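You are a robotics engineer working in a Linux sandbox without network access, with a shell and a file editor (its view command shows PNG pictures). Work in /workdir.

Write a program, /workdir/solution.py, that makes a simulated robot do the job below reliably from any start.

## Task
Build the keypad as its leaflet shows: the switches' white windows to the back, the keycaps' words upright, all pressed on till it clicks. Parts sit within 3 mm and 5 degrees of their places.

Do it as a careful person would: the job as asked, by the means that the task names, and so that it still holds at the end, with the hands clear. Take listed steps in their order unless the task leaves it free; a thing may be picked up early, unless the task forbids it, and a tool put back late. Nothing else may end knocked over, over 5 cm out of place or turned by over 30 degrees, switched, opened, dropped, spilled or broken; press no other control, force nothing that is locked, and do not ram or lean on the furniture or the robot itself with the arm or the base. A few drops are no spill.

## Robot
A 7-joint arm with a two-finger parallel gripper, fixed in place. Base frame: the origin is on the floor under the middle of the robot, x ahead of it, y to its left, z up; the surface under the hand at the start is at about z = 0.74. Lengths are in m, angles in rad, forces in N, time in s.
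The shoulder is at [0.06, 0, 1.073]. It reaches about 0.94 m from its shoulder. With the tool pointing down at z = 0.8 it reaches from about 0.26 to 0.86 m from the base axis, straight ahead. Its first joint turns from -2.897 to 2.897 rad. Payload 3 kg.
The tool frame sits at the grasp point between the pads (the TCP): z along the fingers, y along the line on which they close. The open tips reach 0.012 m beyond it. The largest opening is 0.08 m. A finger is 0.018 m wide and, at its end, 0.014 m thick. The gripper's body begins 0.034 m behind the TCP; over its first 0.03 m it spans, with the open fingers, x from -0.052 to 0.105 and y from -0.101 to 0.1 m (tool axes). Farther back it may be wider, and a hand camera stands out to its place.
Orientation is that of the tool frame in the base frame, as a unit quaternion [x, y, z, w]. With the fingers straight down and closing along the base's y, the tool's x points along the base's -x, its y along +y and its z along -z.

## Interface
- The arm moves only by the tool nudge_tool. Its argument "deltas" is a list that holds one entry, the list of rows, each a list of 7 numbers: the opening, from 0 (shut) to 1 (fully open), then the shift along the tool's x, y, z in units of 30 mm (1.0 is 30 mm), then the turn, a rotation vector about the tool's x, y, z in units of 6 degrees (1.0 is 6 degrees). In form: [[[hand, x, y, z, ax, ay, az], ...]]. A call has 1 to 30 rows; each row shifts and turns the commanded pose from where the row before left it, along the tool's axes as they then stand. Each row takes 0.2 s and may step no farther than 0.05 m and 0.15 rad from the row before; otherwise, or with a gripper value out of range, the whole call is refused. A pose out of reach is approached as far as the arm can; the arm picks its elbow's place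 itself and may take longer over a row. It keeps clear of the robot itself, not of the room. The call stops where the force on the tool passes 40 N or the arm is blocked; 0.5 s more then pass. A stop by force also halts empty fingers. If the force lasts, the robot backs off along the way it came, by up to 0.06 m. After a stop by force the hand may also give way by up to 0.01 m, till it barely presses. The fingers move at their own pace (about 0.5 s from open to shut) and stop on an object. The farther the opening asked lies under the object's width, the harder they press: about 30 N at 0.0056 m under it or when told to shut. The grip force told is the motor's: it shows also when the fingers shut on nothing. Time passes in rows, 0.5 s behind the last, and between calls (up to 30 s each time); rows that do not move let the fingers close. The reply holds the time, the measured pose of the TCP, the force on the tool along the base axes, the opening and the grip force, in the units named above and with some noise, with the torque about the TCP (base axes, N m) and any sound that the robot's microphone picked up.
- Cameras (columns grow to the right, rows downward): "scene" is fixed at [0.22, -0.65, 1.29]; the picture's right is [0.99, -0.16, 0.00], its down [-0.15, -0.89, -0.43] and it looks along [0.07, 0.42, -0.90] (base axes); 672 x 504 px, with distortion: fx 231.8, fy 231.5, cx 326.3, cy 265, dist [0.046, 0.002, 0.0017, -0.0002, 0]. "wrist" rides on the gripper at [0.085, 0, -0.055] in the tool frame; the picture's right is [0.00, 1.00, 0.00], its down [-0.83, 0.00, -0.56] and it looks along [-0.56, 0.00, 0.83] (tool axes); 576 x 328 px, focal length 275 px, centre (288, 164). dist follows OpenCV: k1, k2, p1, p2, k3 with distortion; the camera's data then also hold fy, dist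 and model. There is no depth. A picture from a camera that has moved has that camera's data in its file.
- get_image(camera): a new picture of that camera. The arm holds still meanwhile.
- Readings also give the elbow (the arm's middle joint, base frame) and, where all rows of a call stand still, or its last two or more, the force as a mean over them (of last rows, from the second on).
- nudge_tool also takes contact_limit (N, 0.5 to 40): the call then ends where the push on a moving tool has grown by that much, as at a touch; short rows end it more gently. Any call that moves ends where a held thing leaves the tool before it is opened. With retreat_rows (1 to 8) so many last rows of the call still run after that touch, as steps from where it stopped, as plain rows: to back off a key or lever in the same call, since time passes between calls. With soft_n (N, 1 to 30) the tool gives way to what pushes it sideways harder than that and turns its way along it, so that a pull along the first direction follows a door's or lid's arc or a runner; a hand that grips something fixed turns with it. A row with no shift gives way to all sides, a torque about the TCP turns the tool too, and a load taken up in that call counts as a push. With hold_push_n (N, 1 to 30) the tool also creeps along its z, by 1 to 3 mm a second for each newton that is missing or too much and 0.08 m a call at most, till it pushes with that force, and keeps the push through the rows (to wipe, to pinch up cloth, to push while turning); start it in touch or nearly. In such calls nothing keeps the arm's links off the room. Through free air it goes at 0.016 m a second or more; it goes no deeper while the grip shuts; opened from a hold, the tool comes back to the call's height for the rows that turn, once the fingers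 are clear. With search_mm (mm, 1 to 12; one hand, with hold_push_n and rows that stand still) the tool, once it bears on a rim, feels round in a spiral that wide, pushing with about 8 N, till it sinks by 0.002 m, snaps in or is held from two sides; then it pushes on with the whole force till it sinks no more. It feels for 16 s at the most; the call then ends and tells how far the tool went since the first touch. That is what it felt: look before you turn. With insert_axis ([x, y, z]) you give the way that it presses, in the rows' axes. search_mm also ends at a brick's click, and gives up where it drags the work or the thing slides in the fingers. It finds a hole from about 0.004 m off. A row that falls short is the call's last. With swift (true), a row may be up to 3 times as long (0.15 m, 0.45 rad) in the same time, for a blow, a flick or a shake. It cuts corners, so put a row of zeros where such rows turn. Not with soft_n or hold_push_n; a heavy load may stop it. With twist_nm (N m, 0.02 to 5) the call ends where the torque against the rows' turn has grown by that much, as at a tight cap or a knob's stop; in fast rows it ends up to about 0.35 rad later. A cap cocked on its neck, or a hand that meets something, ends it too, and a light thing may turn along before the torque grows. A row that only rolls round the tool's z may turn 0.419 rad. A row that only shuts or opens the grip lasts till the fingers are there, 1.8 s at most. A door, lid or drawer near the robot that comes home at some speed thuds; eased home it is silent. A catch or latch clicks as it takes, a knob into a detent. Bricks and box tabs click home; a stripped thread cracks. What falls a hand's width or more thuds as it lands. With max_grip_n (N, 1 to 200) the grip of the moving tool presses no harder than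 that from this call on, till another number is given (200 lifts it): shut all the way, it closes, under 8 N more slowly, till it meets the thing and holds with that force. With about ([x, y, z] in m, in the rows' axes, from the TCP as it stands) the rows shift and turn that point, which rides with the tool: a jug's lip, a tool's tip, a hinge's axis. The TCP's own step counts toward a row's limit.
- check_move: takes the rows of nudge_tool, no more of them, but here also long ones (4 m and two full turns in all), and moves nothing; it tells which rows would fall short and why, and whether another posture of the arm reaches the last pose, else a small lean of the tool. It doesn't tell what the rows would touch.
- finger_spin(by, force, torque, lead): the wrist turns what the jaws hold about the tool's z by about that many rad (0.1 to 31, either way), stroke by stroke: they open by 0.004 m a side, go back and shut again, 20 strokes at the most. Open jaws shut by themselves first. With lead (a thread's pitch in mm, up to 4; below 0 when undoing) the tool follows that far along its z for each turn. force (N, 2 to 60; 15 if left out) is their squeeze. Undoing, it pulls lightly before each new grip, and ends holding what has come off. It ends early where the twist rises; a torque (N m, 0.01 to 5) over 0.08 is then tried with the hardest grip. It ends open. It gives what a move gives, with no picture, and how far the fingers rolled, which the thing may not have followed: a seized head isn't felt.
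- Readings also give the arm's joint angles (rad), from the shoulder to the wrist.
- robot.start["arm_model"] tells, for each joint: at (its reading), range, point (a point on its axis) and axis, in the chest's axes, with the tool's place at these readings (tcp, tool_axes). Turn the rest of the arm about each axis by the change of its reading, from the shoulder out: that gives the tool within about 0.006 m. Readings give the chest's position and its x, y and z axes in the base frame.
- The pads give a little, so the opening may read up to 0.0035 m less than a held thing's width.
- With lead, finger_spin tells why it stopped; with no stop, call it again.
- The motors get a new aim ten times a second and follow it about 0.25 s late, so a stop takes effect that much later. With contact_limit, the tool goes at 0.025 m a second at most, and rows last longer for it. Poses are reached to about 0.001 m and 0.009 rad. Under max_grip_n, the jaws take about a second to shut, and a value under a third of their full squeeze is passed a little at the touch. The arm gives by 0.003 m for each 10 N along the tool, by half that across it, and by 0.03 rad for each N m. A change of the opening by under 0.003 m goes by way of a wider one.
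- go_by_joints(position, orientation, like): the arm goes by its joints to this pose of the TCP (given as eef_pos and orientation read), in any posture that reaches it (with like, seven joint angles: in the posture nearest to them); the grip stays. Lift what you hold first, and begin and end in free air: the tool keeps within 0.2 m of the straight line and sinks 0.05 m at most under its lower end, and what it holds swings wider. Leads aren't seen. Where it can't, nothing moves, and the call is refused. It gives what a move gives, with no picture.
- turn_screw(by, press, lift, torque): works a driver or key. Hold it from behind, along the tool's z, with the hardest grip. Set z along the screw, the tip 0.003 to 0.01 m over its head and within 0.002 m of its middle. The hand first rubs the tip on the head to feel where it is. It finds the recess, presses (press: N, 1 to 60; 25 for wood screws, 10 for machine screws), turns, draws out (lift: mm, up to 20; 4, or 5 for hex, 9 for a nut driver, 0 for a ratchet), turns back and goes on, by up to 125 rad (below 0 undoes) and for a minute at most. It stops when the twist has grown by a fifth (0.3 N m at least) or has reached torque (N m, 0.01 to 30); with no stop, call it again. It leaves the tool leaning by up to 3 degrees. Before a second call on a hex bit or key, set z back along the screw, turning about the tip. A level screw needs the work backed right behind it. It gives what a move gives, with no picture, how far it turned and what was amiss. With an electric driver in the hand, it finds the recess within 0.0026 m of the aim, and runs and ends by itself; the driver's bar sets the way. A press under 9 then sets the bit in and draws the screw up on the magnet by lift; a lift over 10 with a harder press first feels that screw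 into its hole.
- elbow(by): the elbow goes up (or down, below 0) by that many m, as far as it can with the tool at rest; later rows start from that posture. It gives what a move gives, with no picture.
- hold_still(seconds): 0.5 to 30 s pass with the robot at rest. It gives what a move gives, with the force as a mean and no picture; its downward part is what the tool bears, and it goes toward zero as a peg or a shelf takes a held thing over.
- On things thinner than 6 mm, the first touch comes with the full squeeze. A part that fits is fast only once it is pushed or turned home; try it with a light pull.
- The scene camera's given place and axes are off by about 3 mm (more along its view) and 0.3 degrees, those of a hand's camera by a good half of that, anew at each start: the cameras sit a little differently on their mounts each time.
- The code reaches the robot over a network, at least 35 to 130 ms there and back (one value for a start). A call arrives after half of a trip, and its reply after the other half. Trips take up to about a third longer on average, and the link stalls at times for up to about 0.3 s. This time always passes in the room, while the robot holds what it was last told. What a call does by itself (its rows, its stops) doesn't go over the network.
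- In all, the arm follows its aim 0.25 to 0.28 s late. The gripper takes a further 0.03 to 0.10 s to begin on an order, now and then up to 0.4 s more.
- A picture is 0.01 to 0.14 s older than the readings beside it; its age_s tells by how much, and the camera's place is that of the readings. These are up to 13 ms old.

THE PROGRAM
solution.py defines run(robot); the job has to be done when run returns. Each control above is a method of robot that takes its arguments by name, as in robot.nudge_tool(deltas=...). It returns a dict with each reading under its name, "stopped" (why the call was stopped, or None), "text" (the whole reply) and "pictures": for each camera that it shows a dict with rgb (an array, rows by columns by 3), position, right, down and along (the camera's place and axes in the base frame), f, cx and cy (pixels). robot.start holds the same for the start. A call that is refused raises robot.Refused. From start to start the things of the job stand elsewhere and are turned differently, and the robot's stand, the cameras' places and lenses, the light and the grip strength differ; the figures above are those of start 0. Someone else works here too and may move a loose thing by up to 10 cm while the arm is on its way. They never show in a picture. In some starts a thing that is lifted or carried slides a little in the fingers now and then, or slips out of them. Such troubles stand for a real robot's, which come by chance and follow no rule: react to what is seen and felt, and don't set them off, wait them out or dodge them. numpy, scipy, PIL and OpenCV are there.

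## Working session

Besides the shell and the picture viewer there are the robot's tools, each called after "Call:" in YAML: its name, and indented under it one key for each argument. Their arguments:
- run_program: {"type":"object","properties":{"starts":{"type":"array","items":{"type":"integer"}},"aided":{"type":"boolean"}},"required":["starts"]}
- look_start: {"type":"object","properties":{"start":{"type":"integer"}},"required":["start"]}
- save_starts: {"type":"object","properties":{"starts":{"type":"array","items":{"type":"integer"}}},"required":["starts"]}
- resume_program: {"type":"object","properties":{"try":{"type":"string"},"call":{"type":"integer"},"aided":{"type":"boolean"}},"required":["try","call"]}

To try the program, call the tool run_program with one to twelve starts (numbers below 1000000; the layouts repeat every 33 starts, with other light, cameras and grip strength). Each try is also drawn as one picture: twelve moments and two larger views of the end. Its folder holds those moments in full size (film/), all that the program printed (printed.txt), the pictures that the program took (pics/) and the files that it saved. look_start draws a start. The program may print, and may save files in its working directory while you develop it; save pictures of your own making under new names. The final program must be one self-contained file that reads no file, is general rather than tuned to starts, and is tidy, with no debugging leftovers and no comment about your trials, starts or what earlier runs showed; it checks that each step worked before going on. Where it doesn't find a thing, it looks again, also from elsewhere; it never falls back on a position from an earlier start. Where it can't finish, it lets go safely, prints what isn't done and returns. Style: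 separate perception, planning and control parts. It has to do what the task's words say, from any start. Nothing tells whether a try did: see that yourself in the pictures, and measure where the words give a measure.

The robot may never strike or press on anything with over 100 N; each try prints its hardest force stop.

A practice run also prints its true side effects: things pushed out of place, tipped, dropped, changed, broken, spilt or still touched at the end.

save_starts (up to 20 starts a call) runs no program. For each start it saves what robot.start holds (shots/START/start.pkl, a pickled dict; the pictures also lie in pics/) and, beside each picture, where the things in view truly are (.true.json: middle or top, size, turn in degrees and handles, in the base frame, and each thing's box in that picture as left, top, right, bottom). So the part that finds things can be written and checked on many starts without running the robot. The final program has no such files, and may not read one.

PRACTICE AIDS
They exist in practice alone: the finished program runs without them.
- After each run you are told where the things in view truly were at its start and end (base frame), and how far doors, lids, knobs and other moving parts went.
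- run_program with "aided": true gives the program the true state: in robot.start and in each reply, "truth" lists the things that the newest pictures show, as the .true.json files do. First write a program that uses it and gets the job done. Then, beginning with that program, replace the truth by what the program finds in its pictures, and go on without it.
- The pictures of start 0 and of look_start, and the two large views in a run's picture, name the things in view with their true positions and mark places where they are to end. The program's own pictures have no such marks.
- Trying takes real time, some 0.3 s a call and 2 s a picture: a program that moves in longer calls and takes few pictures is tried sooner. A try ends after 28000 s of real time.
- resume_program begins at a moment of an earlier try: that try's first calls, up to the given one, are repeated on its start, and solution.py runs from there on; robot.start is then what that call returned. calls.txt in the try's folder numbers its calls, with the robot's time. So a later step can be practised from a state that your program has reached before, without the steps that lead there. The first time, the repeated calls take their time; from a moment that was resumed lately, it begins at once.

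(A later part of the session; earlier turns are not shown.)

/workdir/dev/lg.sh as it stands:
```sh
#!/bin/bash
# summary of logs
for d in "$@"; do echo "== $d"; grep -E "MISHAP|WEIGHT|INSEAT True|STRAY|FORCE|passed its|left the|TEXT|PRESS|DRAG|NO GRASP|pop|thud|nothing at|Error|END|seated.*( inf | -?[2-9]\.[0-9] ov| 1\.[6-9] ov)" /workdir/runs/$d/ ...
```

View /workdir/runs/094_start81/film.png

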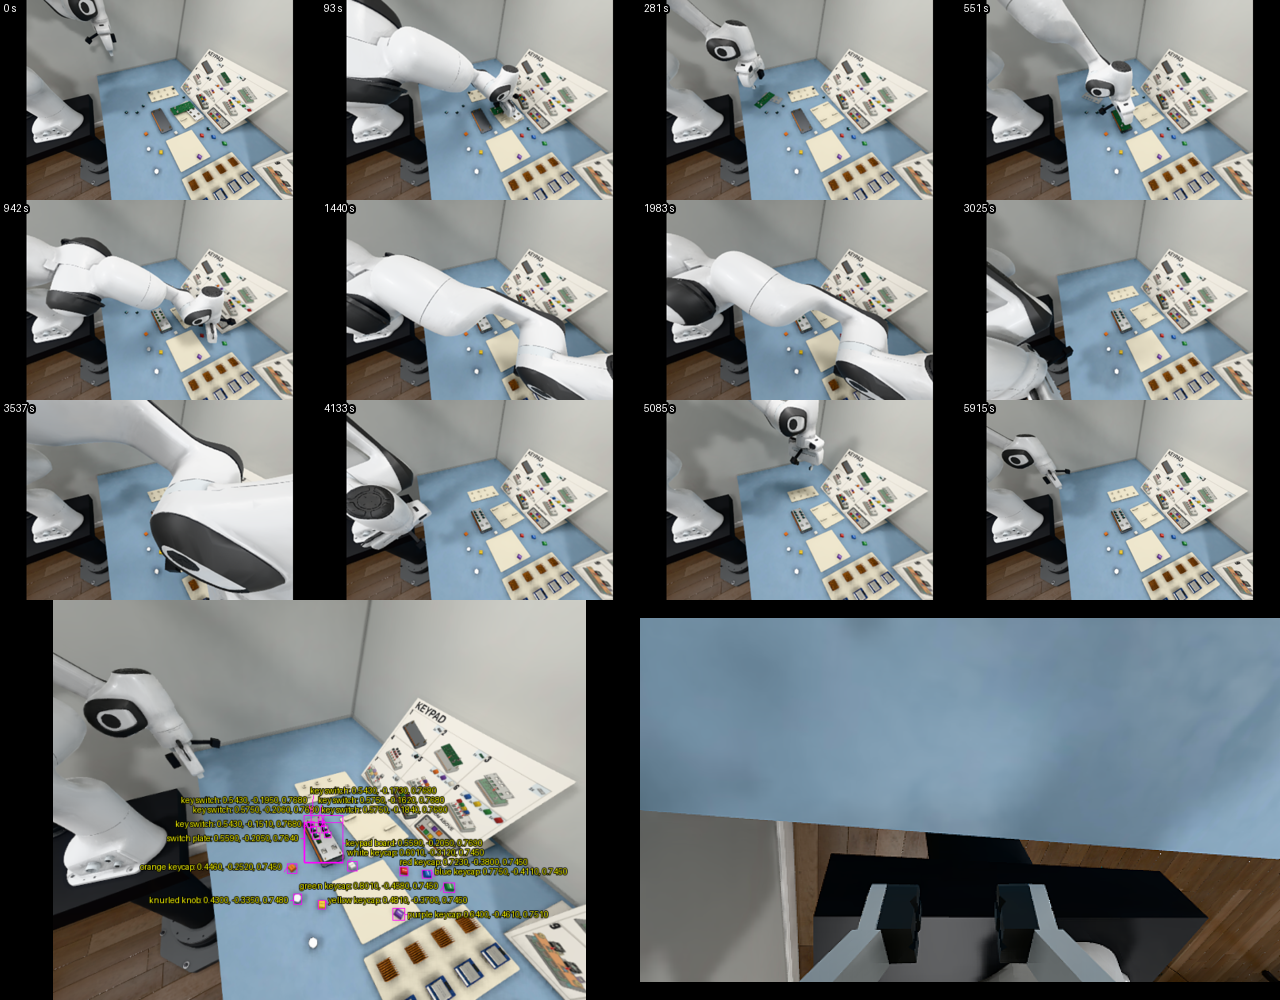

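```bash
cd /workdir && W=200 dev/lg.sh 094_start81 | head -50; sed -n 225,262p runs/094_start81/log.txt | cut -c1-220
```

```text
== 094_start81
[  42  107s p17]   WEIGHT 0.83
[ 105  268s p19]    TEXT ['out of reach, approached as far as the arm can: row 1 (row 1: joint 4 at its end (1 is at the shoulder); short by 0.004 m and 0.0 rad)'] [-0.881, 0.04, 0.862, 3.028, -0.307,
[ 120  311s p22]   WEIGHT 0.30
[ 132  347s p25] MISHAP the board is no longer as it was seen [0.3515, -0.3728, 0.7828] w 0.0647
[ 164  417s p36]   WEIGHT 0.35
[ 228  520s p50]    stopped stopped in row 3: the held thing left the tool; the commanded pose is now the measured one [0.4499, 0.0416, 0.8145] [0.2, -0.8, -0.2]
[ 228  520s p50] MISHAP the arm was stopped on its way [0.4499, 0.0416, 0.8145] w 0.0
[ 317  676s p76]    stopped stopped in row 7: the held thing left the tool; the commanded pose is now the measured one [0.5443, -0.1599, 0.793] [0.5, -0.5, -0.1]
[ 317  676s p76] MISHAP the arm was stopped on its way [0.5443, -0.1599, 0.793] w 0.0006
[ 340  718s p85]   nothing at [ 542.41 -219.9   746.  ]
[ 340  718s p85]   STRAY lead [ 15. -17.  -6.] not found
[ 342  724s p86]   STRAY lead [-62. -70.  -6.] found
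[ 500 1025s p112]   nothing at [ 486.46 -146.86  751.  ]
[ 601 1216s p130]    stopped stopped in row 10: the held thing left the tool; the commanded pose is now the measured one [0.5344, -0.3437, 0.8174] [0.2, 1.6, -0.1]
[ 601 1216s p130] MISHAP the arm was stopped on its way [0.5344, -0.3437, 0.8174] w 0.0002
[ 625 1268s p140]   STRAY lead [119. -51.  21.] found
[ 637 1299s p141]    HEARD thud, thud [0.3515, -0.4288, 0.976]
[ 638 1300s p141]    HEARD thud [0.3514, -0.4293, 1.0005]
[ 641 1307s p142]   nothing at [ 349.26 -428.79  985.5 ]
[ 644 1313s p143]   nothing at [ 499.51 -348.93  746.  ]
[ 703 1424s p154]   nothing at [ 714.31 -603.94  756.  ]
[ 707 1440s p156]   nothing at [ 642.31 -603.6   751.  ]
[ 711 1452s p158]   nothing at [ 564.39 -587.24  746.  ]
[ 715 1467s p160]   nothing at [ 622.43 -579.51  756.  ]
[ 736 1514s p170]   nothing at [221.12  -5.61 756.  ]
[ 740 1526s p172]   nothing at [220.75 -85.61 751.  ]
[ 745 1544s p174]   nothing at [ 224.84 -491.64  751.  ]
[ 751 1566s p177]   nothing at [ 226.21 -199.64  746.  ]
[ 756 1585s p179]   nothing at [ 228.99 -459.66  751.  ]
[ 760 1598s p181]   nothing at [ 225.53 -343.64  746.  ]
[ 764 1610s p183]   nothing at [ 227.42 -367.65  756.  ]
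[ 771 1636s p186]   nothing at [ 227.21 -411.65  756.  ]
[ 776 1653s p188]   nothing at [ 226.42 -155.64  746.  ]
[ 786 1685s p191]   nothing at [ 224.07 -229.63  756.  ]
[ 790 1700s p193]   nothing at [ 229.7  -307.66  756.  ]
[ 809 1742s p202]   nothing at [ 543.5  -219.79  746.  ]
[ 809 1742s p202]   STRAY lead [ 15.   -16.    -6.01] not found
[ 811 1748s p203]   nothing at [621.39 -85.3  779.  ]
[ 811 1748s p203]   STRAY lead [-120.     61.     26.99] not found
[ 814 1756s p204]   nothing at [837.18   5.49 746.  ]
[ 818 1766s p206]   nothing at [ 234.46 -145.68  756.  ]
[ 822 1778s p208]   nothing at [228.88 -57.65 746.  ]
[ 826 1789s p210]   nothing at [235.09 -11.68 756.  ]
[ 831 1802s p212]   nothing at [223.73 122.38 746.  ]
[ 835 1812s p214]   nothing at [222.07 196.38 746.  ]
[ 844 1848s p218]   nothing at [222.6  308.38 746.  ]
[ 849 1867s p220]   nothing at [231.59  94.34 746.  ]
[ 849 1867s p220] MISHAP no switch is to be seen [0.3246, -0.0255, 0.9195] w 0.0797
[ 869 1910s p229]   nothing at [ 542.4  -218.66  746.  ]
[ 545 1108s p121]   fit pick [119, 120, 121] score 0.59 moved [-0.03  0.37  0.2  -0.   -0.   -0.31]
[ 552 1118s p121]   picked w 14.4 off [ 0.49  0.   -0.38]
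[ 554 1121s p122]   fit follow_keypad [122] score 0.64 moved [ 0.19 -0.15  0.    0.    0.   -0.25]
[ 554 1121s p122]   fit regard_held [122] score 0.62 moved [-1.2   0.09 -0.   -0.    0.    0.  ]
[ 564 1135s p122]   creep 0.5,-0.1,5.8(-0,0,0.0) 0.1,-0.3,4.8(0,0,1.7) -0.2,-0.6,4.1(-1,0,1.3) -0.5,-0.4,3.7(-1,1,1.6) -0.7,-0.5,2.9(-3,2,1.7) -0.6,-0.5,2.0(-3,2,1.1)
[ 566 1137s p122]    HEARD snap [0.5432, -0.2028, 0.779]
[ 566 1137s p122]   creep -0.7,-0.5,1.2(-2,1,1.5) -1.0,-0.4,0.0(-1,0,3.4)
[ 566 1137s p122]   let go [ 543.2 -202.8  779. ] yaw -90.9 tilt 179.7 F [0.31 1.42 3.37]
[ 569 1141s p122]   released 0.4,0.0,-0.1(-0,0,2.6)w17.6 -0.3,1.3,24.3(-0,0,0.3)w17.6 -0.3,1.4,24.3(0,-0,0.1)w17.6
[ 574 1149s p124]   fit follow_keypad [123, 124] score 0.67 moved [-0.21  0.17  0.   -0.    0.    0.27]
[ 574 1149s p124]   fit fit_at_seat [123, 124] score 0.86 moved [ 0.06  0.01  0.14 -1.67  0.37 -0.55]
[ 574 1149s p124]   seated switch for the yellow key 0.1 ov 0.84 kp [ 559.8 -205.   752. ] yaw -90.3 tilt 0.0
[ 574 1149s p124] STEP switch for the orange key real 633
[ 578 1160s p126]   seen switch [125, 126] [790.6 -98.5 748.9] yaw 42.2 tilt 0.0 edge 0.71 ov 0.76  belief 2.28
[ 578 1160s p126]   grasp rest 0 hold 1 r 0.735 twist 160 lean 18 pitch 18 askew 20 open 12.1 tip [-1.39 -4.03]
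[ 580 1168s p127]   fit pick [127] score 0.84 moved [-0.28  0.58 -0.89 -0.75  0.67 -0.18]
[ 580 1168s p127]   share 0.79
[ 580 1168s p127]   fit pick [125, 126, 127] score 0.73 moved [-0.06  0.03  0.08 -0.    0.   -0.19]
[ 584 1175s p127]   picked w 15.0 off [0.19 0.   0.6 ]
[ 586 1184s p127]    stopped stopped in row 10: the force on the tool changed by as much as was asked; the commanded pose now lies on the r [0.3514, -0.4287, 0.7569] [-0.6, 0.5, 0.2]
[ 587 1185s p127]    stopped stopped in row 3: the force on the tool changed by as much as was asked; the commanded pose now lies on the ro [0.3508, -0.4289, 0.7566] [0.4, -0.7, 0.2]
[ 587 1185s p127]   let go [ 350.8 -428.9  756.6] yaw 179.3 tilt 162.1 F [ 0.4 -0.7  0.2]
[ 590 1189s p127]   released -0.0,0.1,0.0(-0,0,0.1)w18.6 0.1,0.5,25.9(-0,-1,0.9)w18.6 0.1,0.4,25.9(-0,0,-0.0)w18.6
[ 594 1197s p129]   seen switch [128, 129] [ 358.2 -429.   748.5] yaw -91.6 tilt 0.0 edge 0.72 ov 0.67  belief 2.35
[ 594 1197s p129]   grasp MOUNTS hold 0 r 0.529 twist -36 lean 0 pitch 0 askew 0 open 7.0 tip [ 7.7 -0.2]
[ 596 1206s p130]   fit pick [130] score 0.83 moved [ 0.61 -0.14 -0.03 -1.3  -0.34 -0.01]
[ 596 1206s p130]   share 0.52
[ 596 1206s p130]   fit pick [128, 129, 130] score 0.72 moved [ 0.02 -0.1   0.37 -0.    0.    0.1 ]
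[ 600 1213s p130]   picked w 14.6 off [-0.22  0.    0.38]
[ 601 1216s p130]    stopped stopped in row 10: the held thing left the tool; the commanded pose is now the measured one [0.5344, -0.3437, 0.8174] [0.2, 1.6, -0.1]
[ 601 1216s p130] MISHAP the arm was stopped on its way [0.5344, -0.3437, 0.8174] w 0.0002 q [-0.26, 0.548, -0.36, 2.068, 0.344, 0.581, 0.723]
[ 602 1217s p130]   let go [ 532.6 -346.3  817.5] yaw 89.2 tilt 179.8 F [-0.01  0.11  0.11]
[ 605 1220s p130]   released 0.0,0.0,0.0(0,0,0.3)w4.5 -0.9,-0.6,25.0(1,-0,0.4)w4.5 -0.9,-0.7,24.7(0,0,-0.0)w4.5
[ 621 1248s p138]   fit follow_keypad [137, 138] score 0.66 moved [-0.18 -0.42  0.   -0.    0.    0.01]
[ 621 1248s p138] survey [131, 132, 133, 134, 135, 136] keypad [ 559.4 -204.8  752. ] yaw -90.3 tilt 0.0 leaflet [  2. 272.   0.] yaw 0.0 tilt 0.0
[ 621 1248s p138] STEP switch for the orange key real 685
[ 621 1248s p138]   fit fit_at_seat [137, 138] score 0.33 moved [ 0.79  1.63 -5.69  1.29  2.2  -0.13]
[ 621 1248s p138]   INSEAT False
```

```bash
cd /workdir && cat src/41_plan.py src/42_place.py
```

```text
class Relief:
    """The height of whatever stands on the bench, on a grid round the keypad's first place."""

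    CELL, HALF = 1 * MM, 750

    def __init__(self, frame, height):
        self.frame, self.heights = frame, np.full((2 * self.HALF,) * 2, height, np.float32)

    def cells(self, points):
        local = apply(inverse(self.frame), points)[..., :2]
        return np.clip(np.rint(local / self.CELL).astype(int) + self.HALF, 0, 2 * self.HALF - 1)

    def window(self, points, margin):
        """The slices of the grid that hold some points, and the places of their cells."""
        cells, margin = self.cells(points).reshape(-1, 2), int(margin / self.CELL)
        slices = tuple(map(slice, np.maximum(cells.min(0) - margin, 0), np.minimum(cells.max(0) + margin + 1, 2 * self.HALF)))
        return slices, apply(self.frame, np.stack([*((np.mgrid[slices] - self.HALF) * self.CELL), 0 * self.heights[slices]], -1))

    def under(self, points):
        return self.heights[tuple(np.moveaxis(self.cells(points), -1, 0))]

    def copy(self, least=0.0):
        return Relief(self.frame, np.maximum(self.heights, least))

    def add(self, shape, pose, margin=1 * MM):
        """Raises the relief to a shape at its pose, grown by a margin."""
        slices, places = self.window(apply(pose, shape.corners), margin)
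        above = places.reshape(-1, 3) + Z
        tops = above[:, 2] - np.concatenate([shape.cast(eyes, -pose[2:3, :3])[0] for eyes in
                                             np.array_split(apply(inverse(pose), above), 1 + len(above) // 4000)])
        tops = ndimage.maximum_filter(tops.reshape(places.shape[:2]), 2 * int(margin / self.CELL) + 1)
        self.heights[slices] = np.maximum(self.heights[slices], tops)
        return self

    def gaps(self, poses, points):
        """For each pose of the tool: how far the lowest of its points stays above the relief."""
        poses = np.reshape(poses, (-1, 4, 4))
        points = points @ poses[:, :3, :3].mT + poses[:, None, :3, 3]
        return (points[..., 2] - self.under(points)).min(1)


def viewpoint(target, facing, slant, height, pitch=0.0):
    """The tool's pose from which the camera, at a height over a target, sees it at a slant from the plumb."""
    axes = tool_down(facing) @ turn(Y * pitch)
    eye = target + turn(Z * facing) @ (-height * np.tan(slant), 0, height)
    return pose_of(eye - axes @ GIVEN_MOUNT[:3, 3], axes)


def plan_view(kinematics, relief, place, small, facings):
    """A pose for a close look at a place, from another side than those already used; None if there is none."""
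    outward, poses, costs = heading(place - kinematics.shoulder), [], []
    heights, best_slant = ((0.122, 0.15, 0.19), 32 if facings else 16) if small else ((0.2, 0.25), 28)
    for twist, slant, height, pitch in itertools.product(range(-105, 196, 15), (16, 28, 36, 44, 52), heights, (0, -12, -24)):
        if slant + pitch < 45:
            poses.append(viewpoint(place, outward + twist * DEG, slant * DEG, height, pitch * DEG))
            apart = min((abs(wrapped(outward + twist * DEG - facing)) for facing in facings), default=np.pi) / DEG
            costs.append(abs(slant - best_slant) / 10 - pitch / 12 + height / 0.03 + abs(twist) / 90 + max(80 - apart, 0) / 15)
    poses = np.array(poses)[np.argsort(costs)]
    poses = poses[relief.gaps(poses, hand_points(FULL_OPENING)) > 3 * MM]
    for first in range(0, len(poses), 200):
        reached = kinematics.solve(poses[first:first + 200])[1]
        if reached.any():
            return poses[first + reached.argmax()]
    return None


def plan_last_look(keypad, seated, small):
    """The tool's pose beside the keypad, turned as at a seat, from which the camera sees both the seat and the held part."""
    if not small:
        return shifted(seated, 0.11 * Z - 0.125 * keypad[:3, 1])
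    pose = shifted(seated, 40 * MM * Z - 45 * MM * seated[:3, 0])
    back = apply(inverse(keypad), pose[:3, 3])[1]
    return shifted(pose, (np.copysign(65 * MM, back) - back) * keypad[:3, 1])


def plan_route(kinematics, relief, start, end, points):
    """Poses that lead up from one pose, along clear of the relief and down to another; None if there are none."""
    tops = [shifted(pose, Z * np.clip(2 * MM - gap, 0, 0.07)) for pose, gap in zip((start, end), relief.gaps([start, end], points))]
    least = min(2 * MM, *relief.gaps(tops, points)) - 1 * MM
    best = (np.inf, None)
    for farthest, rise in ((1, 0), (1, 0.015), (1, 0.04), (0.72, 0.015), (0.66, 0.04), (0.58, 0.08), (0.5, 0.14)):
        vias = [kinematics.from_polar(bearing, min(distance, farthest), height + rise, *rest)
                for bearing, distance, height, *rest in map(kinematics.polar, tops)]
        stops = [tops[0], *vias, tops[1]] if rise else tops
        poses = np.array([pose for pair in itertools.pairwise(stops) for pose in kinematics.sweep(*pair)[1:]])
        if best[0] and relief.gaps(poses, points).min() >= least:
            strained = np.count_nonzero(~kinematics.solve(poses)[1][:-1])
            best = min(best, (strained, [tops[0], *poses, end]), key=lambda pair: pair[0])
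    return best[1]


def plan_straightening(kinematics, relief, pose, joints):
    """A pose to which the arm can swing by its joints, clear of the relief, to get its elbow upright; None if there is none."""
    bearing, distance, height, *rest = kinematics.polar(pose)
    for farthest, rise in ((1, 0.03), (0.65, 0.08), (0.5, 0.15)):
        target = kinematics.from_polar(bearing, min(distance, farthest), min(height + rise, 1.05), *rest)
        upright, fits = kinematics.solve(target)
        if fits[0] and relief.gaps(kinematics.forward(np.linspace(joints, upright[0], 20))[0], hand_points(FULL_OPENING)).min() > 0:
            return target
    return None


@dataclass
class Grasp:
    hold: Hold
    grip: np.ndarray                  # the tool in the hold's frame, once the pads have squared the part up
    tool: np.ndarray                  # the tool in the room, as the fingers close
    opening: float
    mounts: bool                      # whether the part can go straight to its seat


def both_ways(*values):
    return np.array([0, *(sign * value for value in values for sign in (1, -1))], float)


def best_rest(kind, hold, grip):
    """The turn about the closing line at which a part is best set down with the hand clear of the bench, and its cost."""
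    corners, hand = apply(inverse(hold.frame), kind.shape.corners), apply(grip, REST_POINTS)
    for tilt, cost in kind.rests.items():
        for angle in (tilt * DEG, -tilt * DEG):
            up = np.array([-np.sin(angle), 0, np.cos(angle)])
            if (hand @ up).min() > (corners @ up).min() + 0.5 * MM:
                return angle, cost
    return None, np.inf


def grips(kind, hold, pose):
    """The ways to lay the pads on a hold whose frame is at a pose: (cost, grip, whether it mounts the part)."""
    aside = np.arange(-12, 13, 3) * MM if hold.length < 0.02 else np.arange(-60, 61, 15) * MM
    for flip, pitch in itertools.product((0, np.pi), np.arange(-180, 180, 6) * DEG):
        axes = tool_down(flip) @ turn(Y * pitch)
        if (pose[:3, :3] @ axes)[2, 2] > -np.cos(52 * DEG):
            continue
        if pitch == 0 and (abs(pose[2, 1]) < np.sin(5 * DEG) or not kind.small):
            for offset, (rank, tips) in itertools.product(hold.places, enumerate(hold.tips)):
                yield abs(offset) / 0.012 + rank - 10, pose_of((offset, 0, tips + TIP), axes), True
        across, along = hold.face @ axes[:, 0], hold.face @ axes[:, 2]
        for offset, depth in itertools.product(aside, np.array([0, 1.5, 3, 4.5, 6, 8]) * MM):
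            under = hold.face[(np.abs(across - offset) < PAD_WIDTH / 2 - 0.5 * MM) & (along < depth - 0.5 * MM)]
            grip = pose_of(hold.middle + axes @ (offset, 0, depth - TIP), axes)
            if len(under) >= 8 and depth - (under @ axes[:, 2]).min() > 1.6 * MM and grip[2, 3] + TIP * axes[2, 2] - abs(axes[2, 0]) * PAD_WIDTH / 2 > hold.deepest:
                lopsided = abs(under[:, 0].mean()) / (0.2 * hold.length) + np.linalg.norm(hold.frame[:3, 3]) / 0.04
                yield (2 * max(1 - len(under) / 36, 0) + lopsided + 0.5 * abs(offset) / aside.max()
                       + best_rest(kind, hold, grip)[1]), grip, False


def grasp_options(kind, hold, pose):
    """Grasps by a hold, also such that meet the part askew or off its middle and right it as they shut: (cost, grasp)."""
    frame = pose @ hold.frame
    ways = [way for way in grips(kind, hold, frame) if way[0] < np.inf]
    wide, boxy = hold.width > 0.03, kind.small and kind.folds == 4
    rolls = both_ways(2, 4, 5.5) if wide else both_ways(6, 12, 18) if kind.small else both_ways(6)
    skews, slides = both_ways(10, 20) if boxy else both_ways(), both_ways(4, 8.5) if wide else both_ways()
    for roll, skew, slide in itertools.product(rolls * DEG, skews * DEG, slides * MM):
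        lean = frame @ turned(X * roll + Z * skew, hold.middle) @ pose_of(Y * slide)
        deeper = pose_of(Z * (hold.width / 2 + abs(slide)) * abs(np.sin(roll)))
        spread = hold.width + hold.length * abs(np.sin(skew)) + 2 * abs(slide)
        awkward = abs(roll) / (5 * DEG) + abs(skew) / (8 * DEG) + abs(slide) / (4 * MM)
        if abs(lean[2, 1]) > np.sin(24 * DEG) or abs(roll) > 7 * DEG and abs(lean[2, 1]) > abs(frame[2, 1]):
            continue
        for cost, grip, mounts in ways:
            if not (mounts and (roll or skew)):
                tool = lean @ grip @ deeper
                cost += awkward + np.arccos(min(-tool[2, 2], 1)) / (40 * DEG)
                for margin, penalty in ((7 * MM, 0), (4 * MM, 1)):
                    if spread + margin <= FULL_OPENING:
                        yield cost + penalty, Grasp(hold, grip @ deeper, tool, spread + margin, mounts)


def plan_grasp(kinematics, relief, kind, holds, pose, seat, failed=()):
    """The best grasp that the arm reaches with the hand clear of the relief, if possible unlike failed ones; None if there is none."""
    options = sorted((option for hold in holds for option in grasp_options(kind, hold, pose)), key=lambda option: option[0])
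    best = (25, None)
    for first in range(0, len(options), 1000):
        if options[first][0] > best[0]:
            break
        costs, grasps = map(np.array, zip(*options[first:first + 1000]))
        tools, openings = np.array([grasp.tool for grasp in grasps]), np.array([grasp.opening for grasp in grasps])
        costs[~kinematics.within_reach(tools)] = np.inf
        for tool in failed:
            costs += 8 * ((np.linalg.norm(tools[:, :3, 3] - tool[:3, 3], axis=1) < 6 * MM) & (np.abs(tools[:, :3, 1] @ tool[:3, 1]) > 0.97))
        for opening in np.unique(openings):
            alike = np.flatnonzero((openings == opening) & (costs < best[0]))
            if len(alike):
                gaps = relief.gaps(tools[alike], hand_points(opening, grasps[alike[0]].hold.width))
                costs[alike] += np.where(gaps < 0.5 * MM, np.inf, 2 * ramp(gaps, 2 * MM, 0.5 * MM))
        for index in np.array_split(np.argsort(costs), 10):
            index = index[costs[index] < best[0]]
            if len(index):
                seated = [seat @ grasp.grip if grasp.mounts else grasp.tool for grasp in grasps[index]]
                index = index[kinematics.solve(tools[index])[1] & kinematics.solve(seated)[1]]
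            if len(index):
                best = (costs[index[0]], grasps[index[0]])
    return best[1]


def best_stroke(kinematics, relief, kind, pose):
    """The shift along the bench that best brings a part within reach and away from other things."""
    corners, inward = apply(pose, kind.shape.corners), unit((kinematics.shoulder - pose[:3, 3]) * (1, 1, 0))
    ring = pose[:3, 3] + np.c_[circle(2 * kind.radius + 0.03, count=36), np.zeros(36)]

    def drawback(stroke):
        blocked = ramp(relief.under(corners + stroke).max() - corners[:, 2].min(), 1 * MM, 4 * MM)
        crowded = np.mean(relief.under(ring + stroke) > corners[:, 2].min() + 3 * MM)
        return 2 * blocked + 4 * crowded + max(np.hypot(*(pose[:3, 3] + stroke - kinematics.shoulder)[:2]) - 0.72, 0) / 0.01

    return min((turn(Z * angle * DEG) @ inward * (0.02 if kind.small else 0.028) for angle in range(0, 360, 20)), key=drawback)


def plan_drag(kinematics, relief, kind, pose):
    """The poses between which the shut fingertips, bearing on a part's top, draw it aside; None if there are none."""
    outward, stroke = heading(pose[:3, 3] - kinematics.shoulder), best_stroke(kinematics, relief, kind, pose)
    top = np.r_[pose[:2, 3], apply(pose, kind.shape.corners)[:, 2].max()] if kind.small else pose[:3, 3] - stroke / 2
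    ends = np.array([(x, y, TIP) for x in np.array([-0.5, 0.5]) * PAD_WIDTH for y in (-FINGER_THICKNESS, FINGER_THICKNESS)])
    ways = itertools.product(np.arange(5, 51, 5) * DEG, both_ways(15, 30, 45, 60, 75, 90) * DEG, np.arange(0, 360, 15) * DEG)
    axes = np.array([turn(Z * (outward + side)) @ turn(-Y * lean) @ tool_down(twist) for lean, side, twist in
                     sorted(ways, key=lambda way: way[0] + 0.3 * abs(way[1]) + 0.6 * abs(np.sin(2 * way[2])))])
    levels = axes[:, 2] @ ends.T
    starts = np.array([pose_of(top - rotation @ ends[level < level.min() + 0.1 * MM].mean(0), rotation) for rotation, level in zip(axes, levels)])
    for offset in (0 * Z, 10 * MM * Z, stroke):
        poses = pose_of(offset) @ starts
        starts = starts[kinematics.within_reach(poses) & (relief.gaps(poses, hand_points(0)) > -1 * MM)]
        if not len(starts):
            return None
    good = kinematics.solve(pose_of(10 * MM * Z) @ starts)[1] & kinematics.solve(starts)[1] & kinematics.solve(pose_of(stroke) @ starts)[1]
    return (starts[good.argmax()], shifted(starts[good.argmax()], stroke)) if good.any() else None


def prising(hold, grip, share=1.0):
    """The tool's move, in its own frame, that levers a held board up about the end with the socket."""
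    return inverse(hold.frame @ grip) @ turned(-Y * share * 32 * DEG, SOCKET_END) @ hold.frame @ grip


def plan_straddle(kinematics, pose):
    """The tool's pose astride the middle of a board that lies on the bench, with the fingertips all but down."""
    tools = np.array([pose_of((*pose[:2, 3], BENCH + TIP + 1.2 * MM), tool_down(heading(pose[:3, 0]) + flip)) for flip in (0, np.pi)])
    return tools[kinematics.solve(tools)[1].argmax()]


def plan_set_down(kinematics, relief, kind, hold, grip, prise=False):
    """The tool's pose for setting a held part down on free bench, turned as on the keypad; None if there is none."""
    hand = hand_points(hold.width + 6 * MM, hold.width)
    rest = turned(Y * (best_rest(kind, hold, grip)[0] or 0)) @ inverse(hold.frame) @ pose_of(-SOCKET_END * prise / 2)
    rest[2, 3] -= min(lowest(kind.shape, rest), apply(rest @ hold.frame @ grip, hand)[:, 2].min() - 0.5 * MM)
    rest[:2, 3] -= inverse(hold.frame)[:2, 3] * (not kind.small)
    slices, places = relief.window(apply(relief.frame, [(-0.45, -0.3, 0), (0.3, 0.15, 0)]), 0)
    room = ndimage.distance_transform_edt(np.pad(relief.heights[slices] < BENCH + 2 * MM, 1))[1:-1, 1:-1] * relief.CELL
    places, room = places[::15, ::15].reshape(-1, 3), room[::15, ::15].ravel()
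    needed = 0.03 if kind.small else 0.14 if prise else 0.1
    costs = (np.abs(np.linalg.norm((places - kinematics.shoulder)[:, :2], axis=1) - 0.52) / 0.05
             + np.linalg.norm(places - relief.frame[:3, 3], axis=1) / 0.15
             + 8 * ramp(room, needed + 0.025, needed / 2) + 2 * ramp(room, 0.12, 0.05))
    yaws = heading(relief.frame[:3, 0]) + heading(hold.frame[:3, 0]) + np.array(sorted(range(-180, 180, 15), key=abs)) * DEG
    corners = apply(inverse(hold.frame @ grip), kind.shape.corners)
    for place in places[np.argsort(costs)[:150:3]]:
        tools = np.array([pose_of(place, turn(Z * yaw)) @ rest @ hold.frame @ grip for yaw in yaws])
        good = relief.gaps(tools, corners) > -1 * MM
        for poses in [tools, tools @ prising(hold, grip)][:1 + prise]:
            good &= kinematics.solve(poses)[1] & (relief.gaps(poses, hand) > 0)
        if good.any():
            return tools[good.argmax()]
    return None


class Workplace:
    """What is known of the bench: the keypad and its progress, the floor round it and what stands tall."""

    TRAVEL_LEVEL = BENCH + 55 * MM

    def __init__(self, keypad):
        self.keypad, self.done = keypad, 0
        self.frame = pose_of((*keypad[:2, 3], BENCH), keypad[:3, :3])
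        self.bounds = apply(self.frame, [(-0.7, -0.36, 0), (0.6, 0.5, 0)])
        self.floor = Relief(self.frame, BENCH + CLUTTER_HEIGHT)
        self.tall = Relief(self.frame, BENCH)
        self.leaflet = None

    @property
    def fixtures(self):
        return [(keypad_shape(self.done), self.keypad)] + [(LEAFLET, self.leaflet)] * (self.leaflet is not None)

    def seat(self, step):
        return self.keypad @ step.seat

    def is_fitted(self, pose):
        """Whether a pose is that of a small part already put in."""
        return any(step.kind.small and np.linalg.norm((self.seat(step) - pose)[:3, 3]) < 6 * MM for step in STEPS[:self.done])

    def is_walled(self, point):
        """Whether a point is over the leaflet or over something else that stands tall."""
        return self.tall.under(point) > BENCH + LOW_CLUTTER + 1 * MM

    def is_outlying(self, point):
        """Whether a point may be beyond the edge of the bench."""
        return self.tall.under(point) > BENCH + LOW_CLUTTER / 2

    def is_aside(self, point):
        """Whether a point is so far to the right that what lies there may belong to the next workplace."""
        return apply(inverse(self.frame), point)[0] > 0.3

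    def note_floor(self, views, points, margin, without=()):
        """Brings the floor round some points up to date."""
        slices, places = self.floor.window(points, margin)
        heights = floor_heights(views, places, [*without, self.fixtures[0]])
        self.floor.heights[slices] = np.where(np.isnan(heights), self.floor.heights[slices], heights)

    def note_tall(self, leaflet):
        """Keeps the hand off the leaflet, off whatever stands in line with it, and off walls beside the bench."""
        self.leaflet = leaflet
        slices, places = self.floor.window(apply(self.frame, [(-1, -1, 0), (1, 1, 0)]), 0)
        covered = self.floor.heights > BENCH + 1 * MM
        wide = cv2.morphologyEx(np.uint8(covered), cv2.MORPH_OPEN, np.ones((70, 70))) > 0
        behind = apply(inverse(leaflet), places)[..., 1]
        regions = ndimage.label(wide)[0]
        self.tall.heights[wide] = BENCH + np.maximum(behind * LEAFLET_SLOPE, LOW_CLUTTER * (regions == regions[0, 0]))[wide]
        shown = np.flatnonzero((self.floor.heights < BENCH + 1 * MM).sum(1) > 30)
        self.tall.heights[:shown[0]] = self.tall.heights[shown[-1]:] = BENCH + 1
        self.tall.add(LEAFLET, leaflet, 1 * MM)

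    def obstacles(self, clutter=CLUTTER_HEIGHT):
        """The relief of everything, with things of unknown height taken to be so high."""
        floor = np.where(self.floor.heights > BENCH + CLUTTER_HEIGHT - 1 * MM, BENCH + clutter, self.floor.heights)
        return self.tall.copy(floor).add(*self.fixtures[0])

    def airspace(self):
        return self.tall.copy(self.TRAVEL_LEVEL)
```

```bash
cd /workdir && sed -n 262,285p runs/094_start81/log.txt | cut -c1-260; cat src/55_scout.py
```

```text
[ 621 1248s p138]   INSEAT False
[ 623 1257s p139]   seen switch [137, 138, 139] [ 498.5 -345.7  755.2] yaw 8.6 tilt 134.1 edge 0.55 ov 0.14  belief 0.80
[ 625 1268s p140]   seen switch [137, 138, 139, 140] [ 497.8 -349.7  748.1] yaw -90.0 tilt 128.4 edge 0.61 ov 0.23  belief 1.11
[ 625 1268s p140]   STRAY lead [119. -51.  21.] found
[ 625 1268s p140]   grasp rest 0 hold 1 r 0.565 twist 43 lean 4 pitch 132 askew 6 open 7.0 tip [-6.85 -1.66]
[ 627 1279s p141]   fit pick [141] score 0.61 moved [-0.35 -0.12  0.67  1.96  3.92  1.08]
[ 627 1279s p141]   share 0.78
[ 627 1279s p141]   fit pick [137, 138, 139, 140, 141] score 0.55 moved [ 0.    0.    0.   -0.74  0.27  0.15]
[ 634 1289s p141]   picked w 14.8 off [-0.03  0.    0.29]
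[ 636 1298s p141]   let go [ 351.5 -428.8  975.9] yaw -0.2 tilt 47.9 F [ 0.7 -0.8  0.5]
[ 637 1299s p141]    HEARD thud, thud [0.3515, -0.4288, 0.976]
[ 638 1300s p141]    HEARD thud [0.3514, -0.4293, 1.0005]
[ 639 1301s p141]   released -0.0,-0.0,0.1(-0,-0,0.1)w17.8 0.5,-0.1,24.6(0,-0,0.1)w17.8 0.6,-0.2,24.5(-0,-0,-0.1)w17.8
[ 641 1307s p142]   nothing at [ 349.26 -428.79  985.5 ]
[ 644 1313s p143]   nothing at [ 499.51 -348.93  746.  ]
[ 648 1323s p145]   seen switch [144, 145] [762.6   9.1 754.8] yaw 99.5 tilt 0.0 edge 0.81 ov 0.79  belief 2.78
[ 648 1323s p145]   grasp rest 0 hold 1 r 0.703 twist 9 lean 0 pitch 0 askew 0 open 7.0 tip [ 0.   -1.25]
[ 650 1332s p146]   fit pick [146] score 0.81 moved [-0.47 -0.15  0.11  0.32  0.03 -0.15]
[ 650 1332s p146]   share 0.80
[ 650 1332s p146]   fit pick [144, 145, 146] score 0.70 moved [-0.24  0.03  0.31 -0.   -0.    0.15]
[ 657 1341s p146]   picked w 14.8 off [ 0.26  0.   -0.33]
[ 659 1351s p146]    stopped stopped in row 8: the force on the tool changed by as much as was asked; the commanded pose now lies on the ro [0.3506, -0.43, 0.7597] [0.1, 0.6, -0.4]
[ 660 1352s p146]    stopped stopped in row 3: the force on the tool changed by as much as was asked; the commanded pose now lies on the ro [0.3512, -0.4302, 0.7596] [-0.5, -0.6, -0.6]
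[ 660 1352s p146]   let go [ 351.2 -430.2  759.6] yaw 14.4 tilt 179.7 F [-0.5 -0.6 -0.6]


@dataclass
class Sighting:
    kind: Kind
    fit: Fit
    views: list


class Scout:
    """Takes the camera round to find the keypad and the parts."""

    SURVEY = [(0.17, -0.26, 15), (-0.04, -0.26, 15), (-0.24, -0.24, 15), (-0.24, -0.02, 0), (-0.04, -0.02, 0), (0.17, -0.02, 0)]
    AROUND_KEYPAD = [(90, 10, 0.17, 25), (0, 34, 0.15, 0), (90, 40, 0.13, 0), (180, 34, 0.15, 0), (180, 10, 0.17, 25)]
    AT_KEYPAD = [(90, 38, 0.125, 0), (90, 8, 0.15, 20), (90, 22, 0.135, 0)]

    def __init__(self, arm):
        self.arm, self.kinematics = arm, arm.kinematics
        self.place = None
        self.overview, self.close_ups, self.leads = [], [], {}
        self.latest = self.tidy = None        # the keypad's pose and views of it: the newest, and those of the last finished step
        self.other_ways = itertools.cycle([(0.1, -0.08, 60), (-0.12, 0.05, 120), (0, 0.05, 90)])

    def look_from(self, pose):
        self.arm.straighten(self.place.airspace())
        self.arm.open_to(FULL_OPENING)
        self.arm.travel(self.place.airspace(), pose)
        return self.arm.picture()

    def look_at(self, target, facing, slant, height, pitch=0.0):
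        """A view of a target from as near to a facing (against the keypad's x) as the arm manages; all angles in degrees."""
        facings = heading(self.place.keypad[:3, 0]) + (facing + np.array([0, 15, -15, 30, -30, 50, -50, 75, -75])) * DEG
        poses = np.array([viewpoint(target, facing, slant * DEG, height, pitch * DEG) for facing in facings])
        good = self.kinematics.solve(poses)[1] & (self.place.airspace().gaps(poses, hand_points(FULL_OPENING)) > 0)
        return [self.look_from(poses[good.argmax()])] if good.any() else []

    def seek_keypad(self, shape):
        """Looks down on the bench from high above till the keypad shows; goes gently, as there may be walls."""
        middle, best = bench_bearing(self.arm.picture("scene"), self.kinematics.shoulder), Fit(np.eye(4))
        for distance, height in ((0.42, 1.02), (0.34, 1.02), (0.52, 1.06)):
            for bearing in middle + np.array([0, -20, 20, -40]) * DEG:
                target = self.kinematics.from_polar(bearing, distance, height, 0, 0, 0)
                self.arm.through(self.kinematics.sweep(self.arm.pose, target), rest=3, contact_limit=6)
                fit = find_base(self.arm.picture(), shape)
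                if fit.score > best.score and np.hypot(*fit.pose[:2, 3]) < 0.85:
                    best = fit
                if best.score > 0.62:
                    return best.pose
            if best.score > 0.5:
                return best.pose
        raise Mishap("the keypad's base is not to be seen")

    def look_over(self, right=0.0, back=0.0, facing=90):
        """Takes a new overview of the bench."""
        self.overview = [view for x, y, pitch in self.SURVEY
                         for view in self.look_at(apply(self.place.frame, (x + right, y + back, 0)), facing, 0, 0.29, pitch)]
        self.leads = {}

    def look_at_keypad(self, specs):
        return [view for spec in specs for view in self.look_at(self.place.keypad[:3, 3], *spec)]

    def get_bearings(self):
        """Finds the base, calibrates the camera on it and surveys the bench."""
        camera = self.arm.camera
        camera.mount = GIVEN_MOUNT
        self.place = Workplace(self.seek_keypad(BASE))
        views = self.look_at_keypad(self.AROUND_KEYPAD)
        if not views:
            raise Mishap("the base is out of reach")
        camera.note_blur(views)
        fit = refind(BASE, self.place.keypad, views, np.repeat([2 * MM, 3e-3], 3))
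        if fit.score < 0.55:
            raise Mishap("the base does not show where it was seen")
        place = self.place = Workplace(fit.pose)
        self.look_over()
        camera.note_colours(self.overview[:3], self.overview[-3:])
        place.note_floor(self.overview, place.bounds, 0)
        place.note_tall(find_leaflet(self.overview[3:], place.frame))
        self.take_stock()
        self.tidy = self.latest

    def take_stock(self):
        """Checks where the keypad is, and marks what is known in the newest views."""
        place = self.place
        views = self.look_at_keypad(self.AT_KEYPAD[:2])
        if not self.follow_keypad(views, place.done):
            self.regain_keypad(views)
            views = self.look_at_keypad(self.AT_KEYPAD[:2])
        for view in self.overview:
            view.ignored = view.covered(place.fixtures)
        self.latest, self.close_ups = (place.keypad, views), []
        if self.tidy:
            for view, earlier in zip(views, self.tidy[1]):
                view.ignored = ~changes(view, place.keypad, earlier, self.tidy[0])
                self.close_ups.append(view)

    def survey(self, *way):
        self.look_over(*way)
        self.take_stock()
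        self.place.note_floor(self.overview, self.place.bounds, 0)

    def note_progress(self):
        self.place.done += 1
        if not STEPS[self.place.done - 1].kind.small:
            with suppress(Mishap):
                self.survey()
        self.tidy, self.close_ups = self.latest, []

    def follow_keypad(self, views, count, least_change=0.0, hiding=()):
        """Brings the pose of the keypad, so many steps on, up to date; returns whether the views show it."""
        place = self.place
        if not views:
            return False
        fit = fit_shape(keypad_shape(count), place.keypad, views, (6, 4, 3, 2, 1.5), ON_LEVEL, hiding=hiding)
        change = np.linalg.norm(step_between(place.keypad, fit.pose)[[0, 1, 5]] * (1, 1, 0.07))
        shown = fit.score > 0.3 + 0.1 * ramp(change, 0.7 * MM, 2 * MM)
        if shown and change > least_change:
            place.keypad = fit.pose
        return shown

    def regain_keypad(self, views):
        """Finds the keypad again if it has been moved; if it is only covered, its pose stays."""
        place, shape = self.place, keypad_shape(self.place.done)
        rough = [fit for fit in (find_base(view, shape) for view in views + self.overview)
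                 if fit.score > 0.3 and np.linalg.norm(fit.pose[:3, 3] - place.keypad[:3, 3]) < 0.2]
        for pose in [fit.pose for fit in sorted(rough, key=lambda fit: -fit.score)[:3]] + [place.keypad]:
            views = self.look_at(pose[:3, 3], *self.AT_KEYPAD[2])
            fit = refind(shape, pose, views) if views else Fit(pose)
            if fit.score > 0.48:
                place.keypad = fit.pose
                return

    def inspect(self, steps, count):
        """Looks at the keypad, so many steps on, from more sides if in doubt; returns how far some steps' parts are from home."""
        views, rises = [], np.full(len(steps), np.inf)
        for specs in (self.AT_KEYPAD[:2], self.AT_KEYPAD[2:]):
            views += self.look_at_keypad(specs)
            if self.follow_keypad(views, count):
                rises = np.array([rise_of(step, self.place.keypad, count, views) for step in steps])
                if (rises < SEAT_PLAY).all():
                    break
        self.latest = self.place.keypad, views
        return rises

    def shows_in_seat(self, step):
        """Whether the last survey showed the next step's part standing in its seat, turned the right way."""
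        fit = self.close_ups and fit_at_seat(step, self.place.keypad, self.place.done + 1, self.close_ups)
        return bool(fit) and conviction(step.kind, fit, self.close_ups) > 0.6

    def leads_for(self, kind):
        """The places, likeliest first, at which the last survey showed something like a part of this kind."""
        if kind not in self.leads:
            grid = level_grid(self.place.frame, (-0.56, 0.4), (-0.34, 0.4), kind.radius / 5)
            found = spots(kind, self.overview, grid, np.array([6, 11, 16]) * MM)
            leads = [spot for strength, spot in found if strength > 0.1 and not self.place.is_walled(spot)]
            leads.sort(key=lambda spot: (self.place.is_aside(spot), kind.small and self.place.is_outlying(spot)))
            self.leads[kind] = leads[:sum(step.kind is kind for step in STEPS) + 4]
        return self.leads[kind]

    def examine(self, kind, lead, least_belief, close_ups=()):
        """Looks closely at a place from several sides, adding to close-ups of the keypad; a sighting if such a part lies there."""
        place, views, reach = self.place, list(close_ups), (3.5 if kind.small else 2.6) * kind.radius
        for last in (False, False, False, True)[bool(views):]:
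            pose = plan_view(self.kinematics, place.airspace(), lead, kind.small, [heading(-view.tool[:3, 0]) for view in views])
            if pose is None:
                return None
            view = self.look_from(pose)
            view.ignored = view.covered(place.fixtures) & ~view.covered([(kind.envelope, pose_of(lead))] if close_ups else [])
            views.append(view)
            grid = level_grid(pose_of((*lead[:2], BENCH)), (-reach, reach), (-reach, reach), kind.radius / 10)
            rises = lead[2] - BENCH + (np.arange(-12, 13, 2) * MM if len(views) > 1 else np.zeros(1))
            near = [(strength - 0.1 * np.hypot(*(spot - lead)[:2]) / kind.radius, spot)
                    for strength, spot in spots(kind, views, grid, np.maximum(rises, 4 * MM))]
            if not near:
                return None
            lead = max(near, key=lambda pair: pair[0])[1]
            if len(views) > 1:
                fit = locate(kind, views, lead, place.fixtures[:1])
                belief = -1 if place.is_fitted(fit.pose) else conviction(kind, fit, views)
                if belief > 1 or belief > least_belief and last and not place.is_aside(lead):
                    place.note_floor(views, fit.pose[:3, 3], kind.radius + 0.06, [(kind.shape, fit.pose)])
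                    return Sighting(kind, fit, views)
                if belief < 0:
                    return None
        return None

    def find_stray(self, kind, least_belief):
        """A sighting of a part that has come to lie on or by the keypad since the last step was done."""
        views, self.close_ups = self.close_ups, []
        grid = level_grid(pose_of((*self.place.keypad[:2, 3], BENCH), self.place.keypad[:3, :3]), (-0.12, 0.12), (-0.07, 0.07), kind.radius / 10)
        sightings = (self.examine(kind, lead, least_belief, views) for _, lead in spots(kind, views, grid, np.arange(6, 58, 3) * MM)[:2])
        return next(filter(None, sightings), None)

    def find(self, kind):
        """Follows the leads, and surveys the bench from elsewhere when they run out."""
        for again, least_belief in enumerate((0.6, 0.5, 0.35)):
            if again:
                self.survey(*next(self.other_ways))
            sighting, leads = self.find_stray(kind, least_belief), self.leads_for(kind)
            while leads and not sighting:
                sighting = self.examine(kind, leads.pop(0), least_belief)
            if sighting:
                return sighting
        raise Mishap(f"no {kind.name} is to be seen")

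    def expect(self, kind, place):
        self.leads_for(kind).insert(0, place)
```

```bash
cd /workdir && W=170 dev/lg.sh 094_start90 | grep -v "nothing at" | head -90
```

```text
== 094_start90
[  44   99s p17]   WEIGHT 0.73
[ 117  291s p22]   WEIGHT 0.36
[ 137  344s p25]   WEIGHT 0.49
[ 141  351s p26]    stopped stopped in row 7: the held thing left the tool; the commanded pose is now the measured one [0.0594, -0.4367, 0.7601] [-0.2, -0.4, -0.3]
[ 157  392s p29]   WEIGHT 0.66
[ 236  578s p34]    TEXT ['out of reach, approached as far as the arm can: row 11 (row 11: joint 3, 7 at its end (1 is at the shoulder); short by 0.003 m and 0.017 rad)']
[ 237  579s p34]    TEXT ['out of reach, approached as far as the arm can: row 1 (row 1: joint 3, 7 at its end (1 is at the shoulder); short by 0.004 m and 0.017 rad)'] [
[ 238  580s p34]    TEXT ['out of reach, approached as far as the arm can: row 1 (row 1: joint 3, 7 at its end (1 is at the shoulder); short by 0.003 m and 0.017 rad)'] [
[ 239  580s p34]    TEXT ['out of reach, approached as far as the arm can: row 1 (row 1: joint 3, 7 at its end (1 is at the shoulder); short by 0.003 m and 0.017 rad)'] [
[ 242  594s p34]   WEIGHT 0.33
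[ 262  644s p37]   WEIGHT 0.67
[ 304  750s p39]    stopped stopped in row 1: the force on the tool passed its limit at 40 N (the readings are from after the stop); the c [0.3014, -0.2342, 0.7562] [-1.1
[ 347  843s p42]   WEIGHT 0.36
[ 363  890s p45]   WEIGHT 0.72
[ 437 1053s p47] MISHAP the board does not come to lie right [0.3534, -0.2048, 0.7797] w 0.0801
[ 472 1130s p58]   WEIGHT 0.42
[ 492 1180s p61]   WEIGHT 0.76
[ 575 1370s p66]   WEIGHT 0.45
[ 596 1418s p69]   WEIGHT 0.72
[ 680 1604s p74]    TEXT ['out of reach, approached as far as the arm can: row 1 (row 1: joint 3, 7 at its end (1 is at the shoulder); short by 0.005 m and 0.017 rad)'] [
[ 683 1617s p74]   WEIGHT 0.28
[ 702 1670s p77]   WEIGHT 0.78
[ 787 1870s p82]   WEIGHT 0.36
[ 808 1917s p85]   WEIGHT 0.71
[ 871 2064s p87]    stopped stopped in row 13: the force on the tool passed its limit at 40 N (the readings are from after the stop); the  [0.3589, -0.2125, 0.7524] [-0.5
[ 881 2079s p87] MISHAP the board does not come to lie right [0.3541, -0.205, 0.7774] w 0.0801
[ 915 2154s p98]   WEIGHT 0.45
[ 932 2203s p101]   WEIGHT 0.78
[1013 2387s p106]    TEXT ['out of reach, approached as far as the arm can: row 1 (row 1: joint 3, 7 at its end (1 is at the shoulder); short by 0.004 m and 0.017 rad)'] 
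[1018 2404s p106]   WEIGHT 0.34
[1039 2452s p109]   WEIGHT 0.69
[1040 2454s p109]    TEXT ['out of reach, approached as far as the arm can: row 8 (row 8: joint 3, 7 at its end (1 is at the shoulder); short by 0.01 m and 0.0 rad)'] [2.
[1041 2455s p109]    TEXT ['out of reach, approached as far as the arm can: row 1 (row 1: joint 3, 7 at its end (1 is at the shoulder); short by 0.029 m and 0.017 rad)'] 
[1042 2456s p109] MISHAP the arm fell short [0.3238, -0.2224, 0.794] w 0.057
[1079 2540s p120]   WEIGHT 0.76
[1133 2665s p122]    stopped stopped in row 1: the force on the tool passed its limit at 40 N (the readings are from after the stop); the c [0.3281, -0.2388, 0.7525] [0.0
[1134 2666s p122]    stopped the force on the tool passed its limit at 40 N (the readings are from after the stop); the commanded pose is n [0.3273, -0.238, 0.7526] [-0.4
[1164 2731s p125]   WEIGHT 0.51
[1179 2766s p128] MISHAP the fingers met something beside the board [0.2799, -0.2552, 0.7534] w 0.0647
[1212 2846s p139]   WEIGHT 0.71
[1294 3038s p144]   WEIGHT 0.48
[1314 3084s p147]   WEIGHT 0.70
[1395 3266s p152]    TEXT ['out of reach, approached as far as the arm can: row 1 (row 1: joint 3, 7 at its end (1 is at the shoulder); short by 0.004 m and 0.017 rad)'] 
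[1397 3267s p152]    TEXT ['out of reach, approached as far as the arm can: row 1 (row 1: joint 3, 7 at its end (1 is at the shoulder); short by 0.003 m and 0.017 rad)'] 
[1400 3280s p152]   WEIGHT 0.42
[1417 3331s p155]   WEIGHT 0.73
[1418 3334s p155]    stopped stopped in row 8: the held thing left the tool; the commanded pose is now the measured one [0.328, -0.2295, 0.8095] [-1.0, 1.4, 1.1]
[1418 3334s p155] MISHAP the arm was stopped on its way [0.328, -0.2295, 0.8095] w 0.0
[1454 3413s p166]   WEIGHT 0.50
[1477 3469s p169]   WEIGHT 0.75
[1480 3482s p169]    stopped stopped in row 26: the held thing left the tool; the commanded pose is now the measured one [0.3387, -0.2234, 0.7818] [1.0, 0.0, -0.3]
[1525 3568s p171]    stopped stopped in row 13: the force on the tool passed its limit at 40 N (the readings are from after the stop); the  [0.3267, -0.233, 0.7528] [0.5,
[1560 3640s p174]   WEIGHT 0.50
[1579 3690s p177]   WEIGHT 0.70
[1660 3872s p182]    TEXT ['out of reach, approached as far as the arm can: row 1 (row 1: joint 3, 7 at its end (1 is at the shoulder); short by 0.004 m and 0.017 rad)'] 
[1662 3874s p182]    TEXT ['out of reach, approached as far as the arm can: row 1 (row 1: joint 3, 7 at its end (1 is at the shoulder); short by 0.004 m and 0.017 rad)'] 
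[1665 3887s p182]   WEIGHT 0.46
[1685 3936s p185]   WEIGHT 0.72
[1769 4132s p190]   WEIGHT 0.44
[1789 4181s p193]   WEIGHT 0.74
[1859 4339s p195] MISHAP the board does not come to lie right [0.3499, -0.1976, 0.7787] w 0.0799
[1892 4412s p206]   WEIGHT 0.41
[1912 4458s p209]   WEIGHT 0.69
[1954 4565s p211]    stopped stopped in row 13: the force on the tool passed its limit at 40 N (the readings are from after the stop); the  [0.2996, -0.2343, 0.7525] [-0.
[1994 4651s p214]   WEIGHT 0.31
[2012 4700s p217]   WEIGHT 0.67
[2096 4899s p222]   WEIGHT 0.44
[2116 4941s p225]    stopped stopped in row 5: the held thing left the tool; the commanded pose is now the measured one [0.1956, -0.3365, 0.7793] [0.5, -0.2, -0.1]
[2116 4941s p225] MISHAP the fingers do not hold the board as they should [0.1956, -0.3365, 0.7793] w 0.0
[2151 5013s p236]   WEIGHT 0.80
[2231 5198s p241]   WEIGHT 0.41
[2251 5245s p244]   WEIGHT 0.78
[2252 5247s p244]    stopped stopped in row 7: the held thing left the tool; the commanded pose is now the measured one [0.1514, -0.3963, 0.8132] [0.6, -0.8, -0.4]
[2252 5247s p244] MISHAP the arm was stopped on its way [0.1514, -0.3963, 0.8132] w 0.0
[2284 5309s p255]    stopped stopped in row 5: the held thing left the tool; the commanded pose is now the measured one [0.0697, -0.4671, 0.7956] [1.0, 1.0, 0.2]
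[2284 5309s p255] MISHAP the fingers do not hold the board as they should [0.0697, -0.4671, 0.7956] w 0.0
[2319 5380s p266]   WEIGHT 0.53
[2337 5425s p269]   WEIGHT 0.79
[2418 5606s p274]    TEXT ['out of reach, approached as far as the arm can: row 1 (row 1: joint 3, 7 at its end (1 is at the shoulder); short by 0.005 m and 0.017 rad)'] 
[2419 5607s p274]    TEXT ['out of reach, approached as far as the arm can: row 1 (row 1: joint 3, 7 at its end (1 is at the shoulder); short by 0.003 m and 0.017 rad)'] 
[2423 5622s p274]   WEIGHT 0.41
[2444 5673s p277]   WEIGHT 0.69
[2527 5860s p282]    TEXT ['out of reach, approached as far as the arm can: row 1 (row 1: joint 3, 7 at its end (1 is at the shoulder); short by 0.006 m and 0.017 rad)'] 
[2532 5875s p282]   WEIGHT 0.39
[2549 5922s p285]   WEIGHT 0.79
[2628 6100s p290]    TEXT ['out of reach, approached as far as the arm can: row 12 (row 12: joint 3, 7 at its end (1 is at the shoulder); short by 0.004 m and 0.017 rad)'
[2630 6102s p290]    TEXT ['out of reach, approached as far as the arm can: row 1 (row 1: joint 3, 7 at its end (1 is at the shoulder); short by 0.004 m and 0.017 rad)'] 
[2634 6117s p290]   WEIGHT 0.40
[2652 6161s p293]   WEIGHT 0.72
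```

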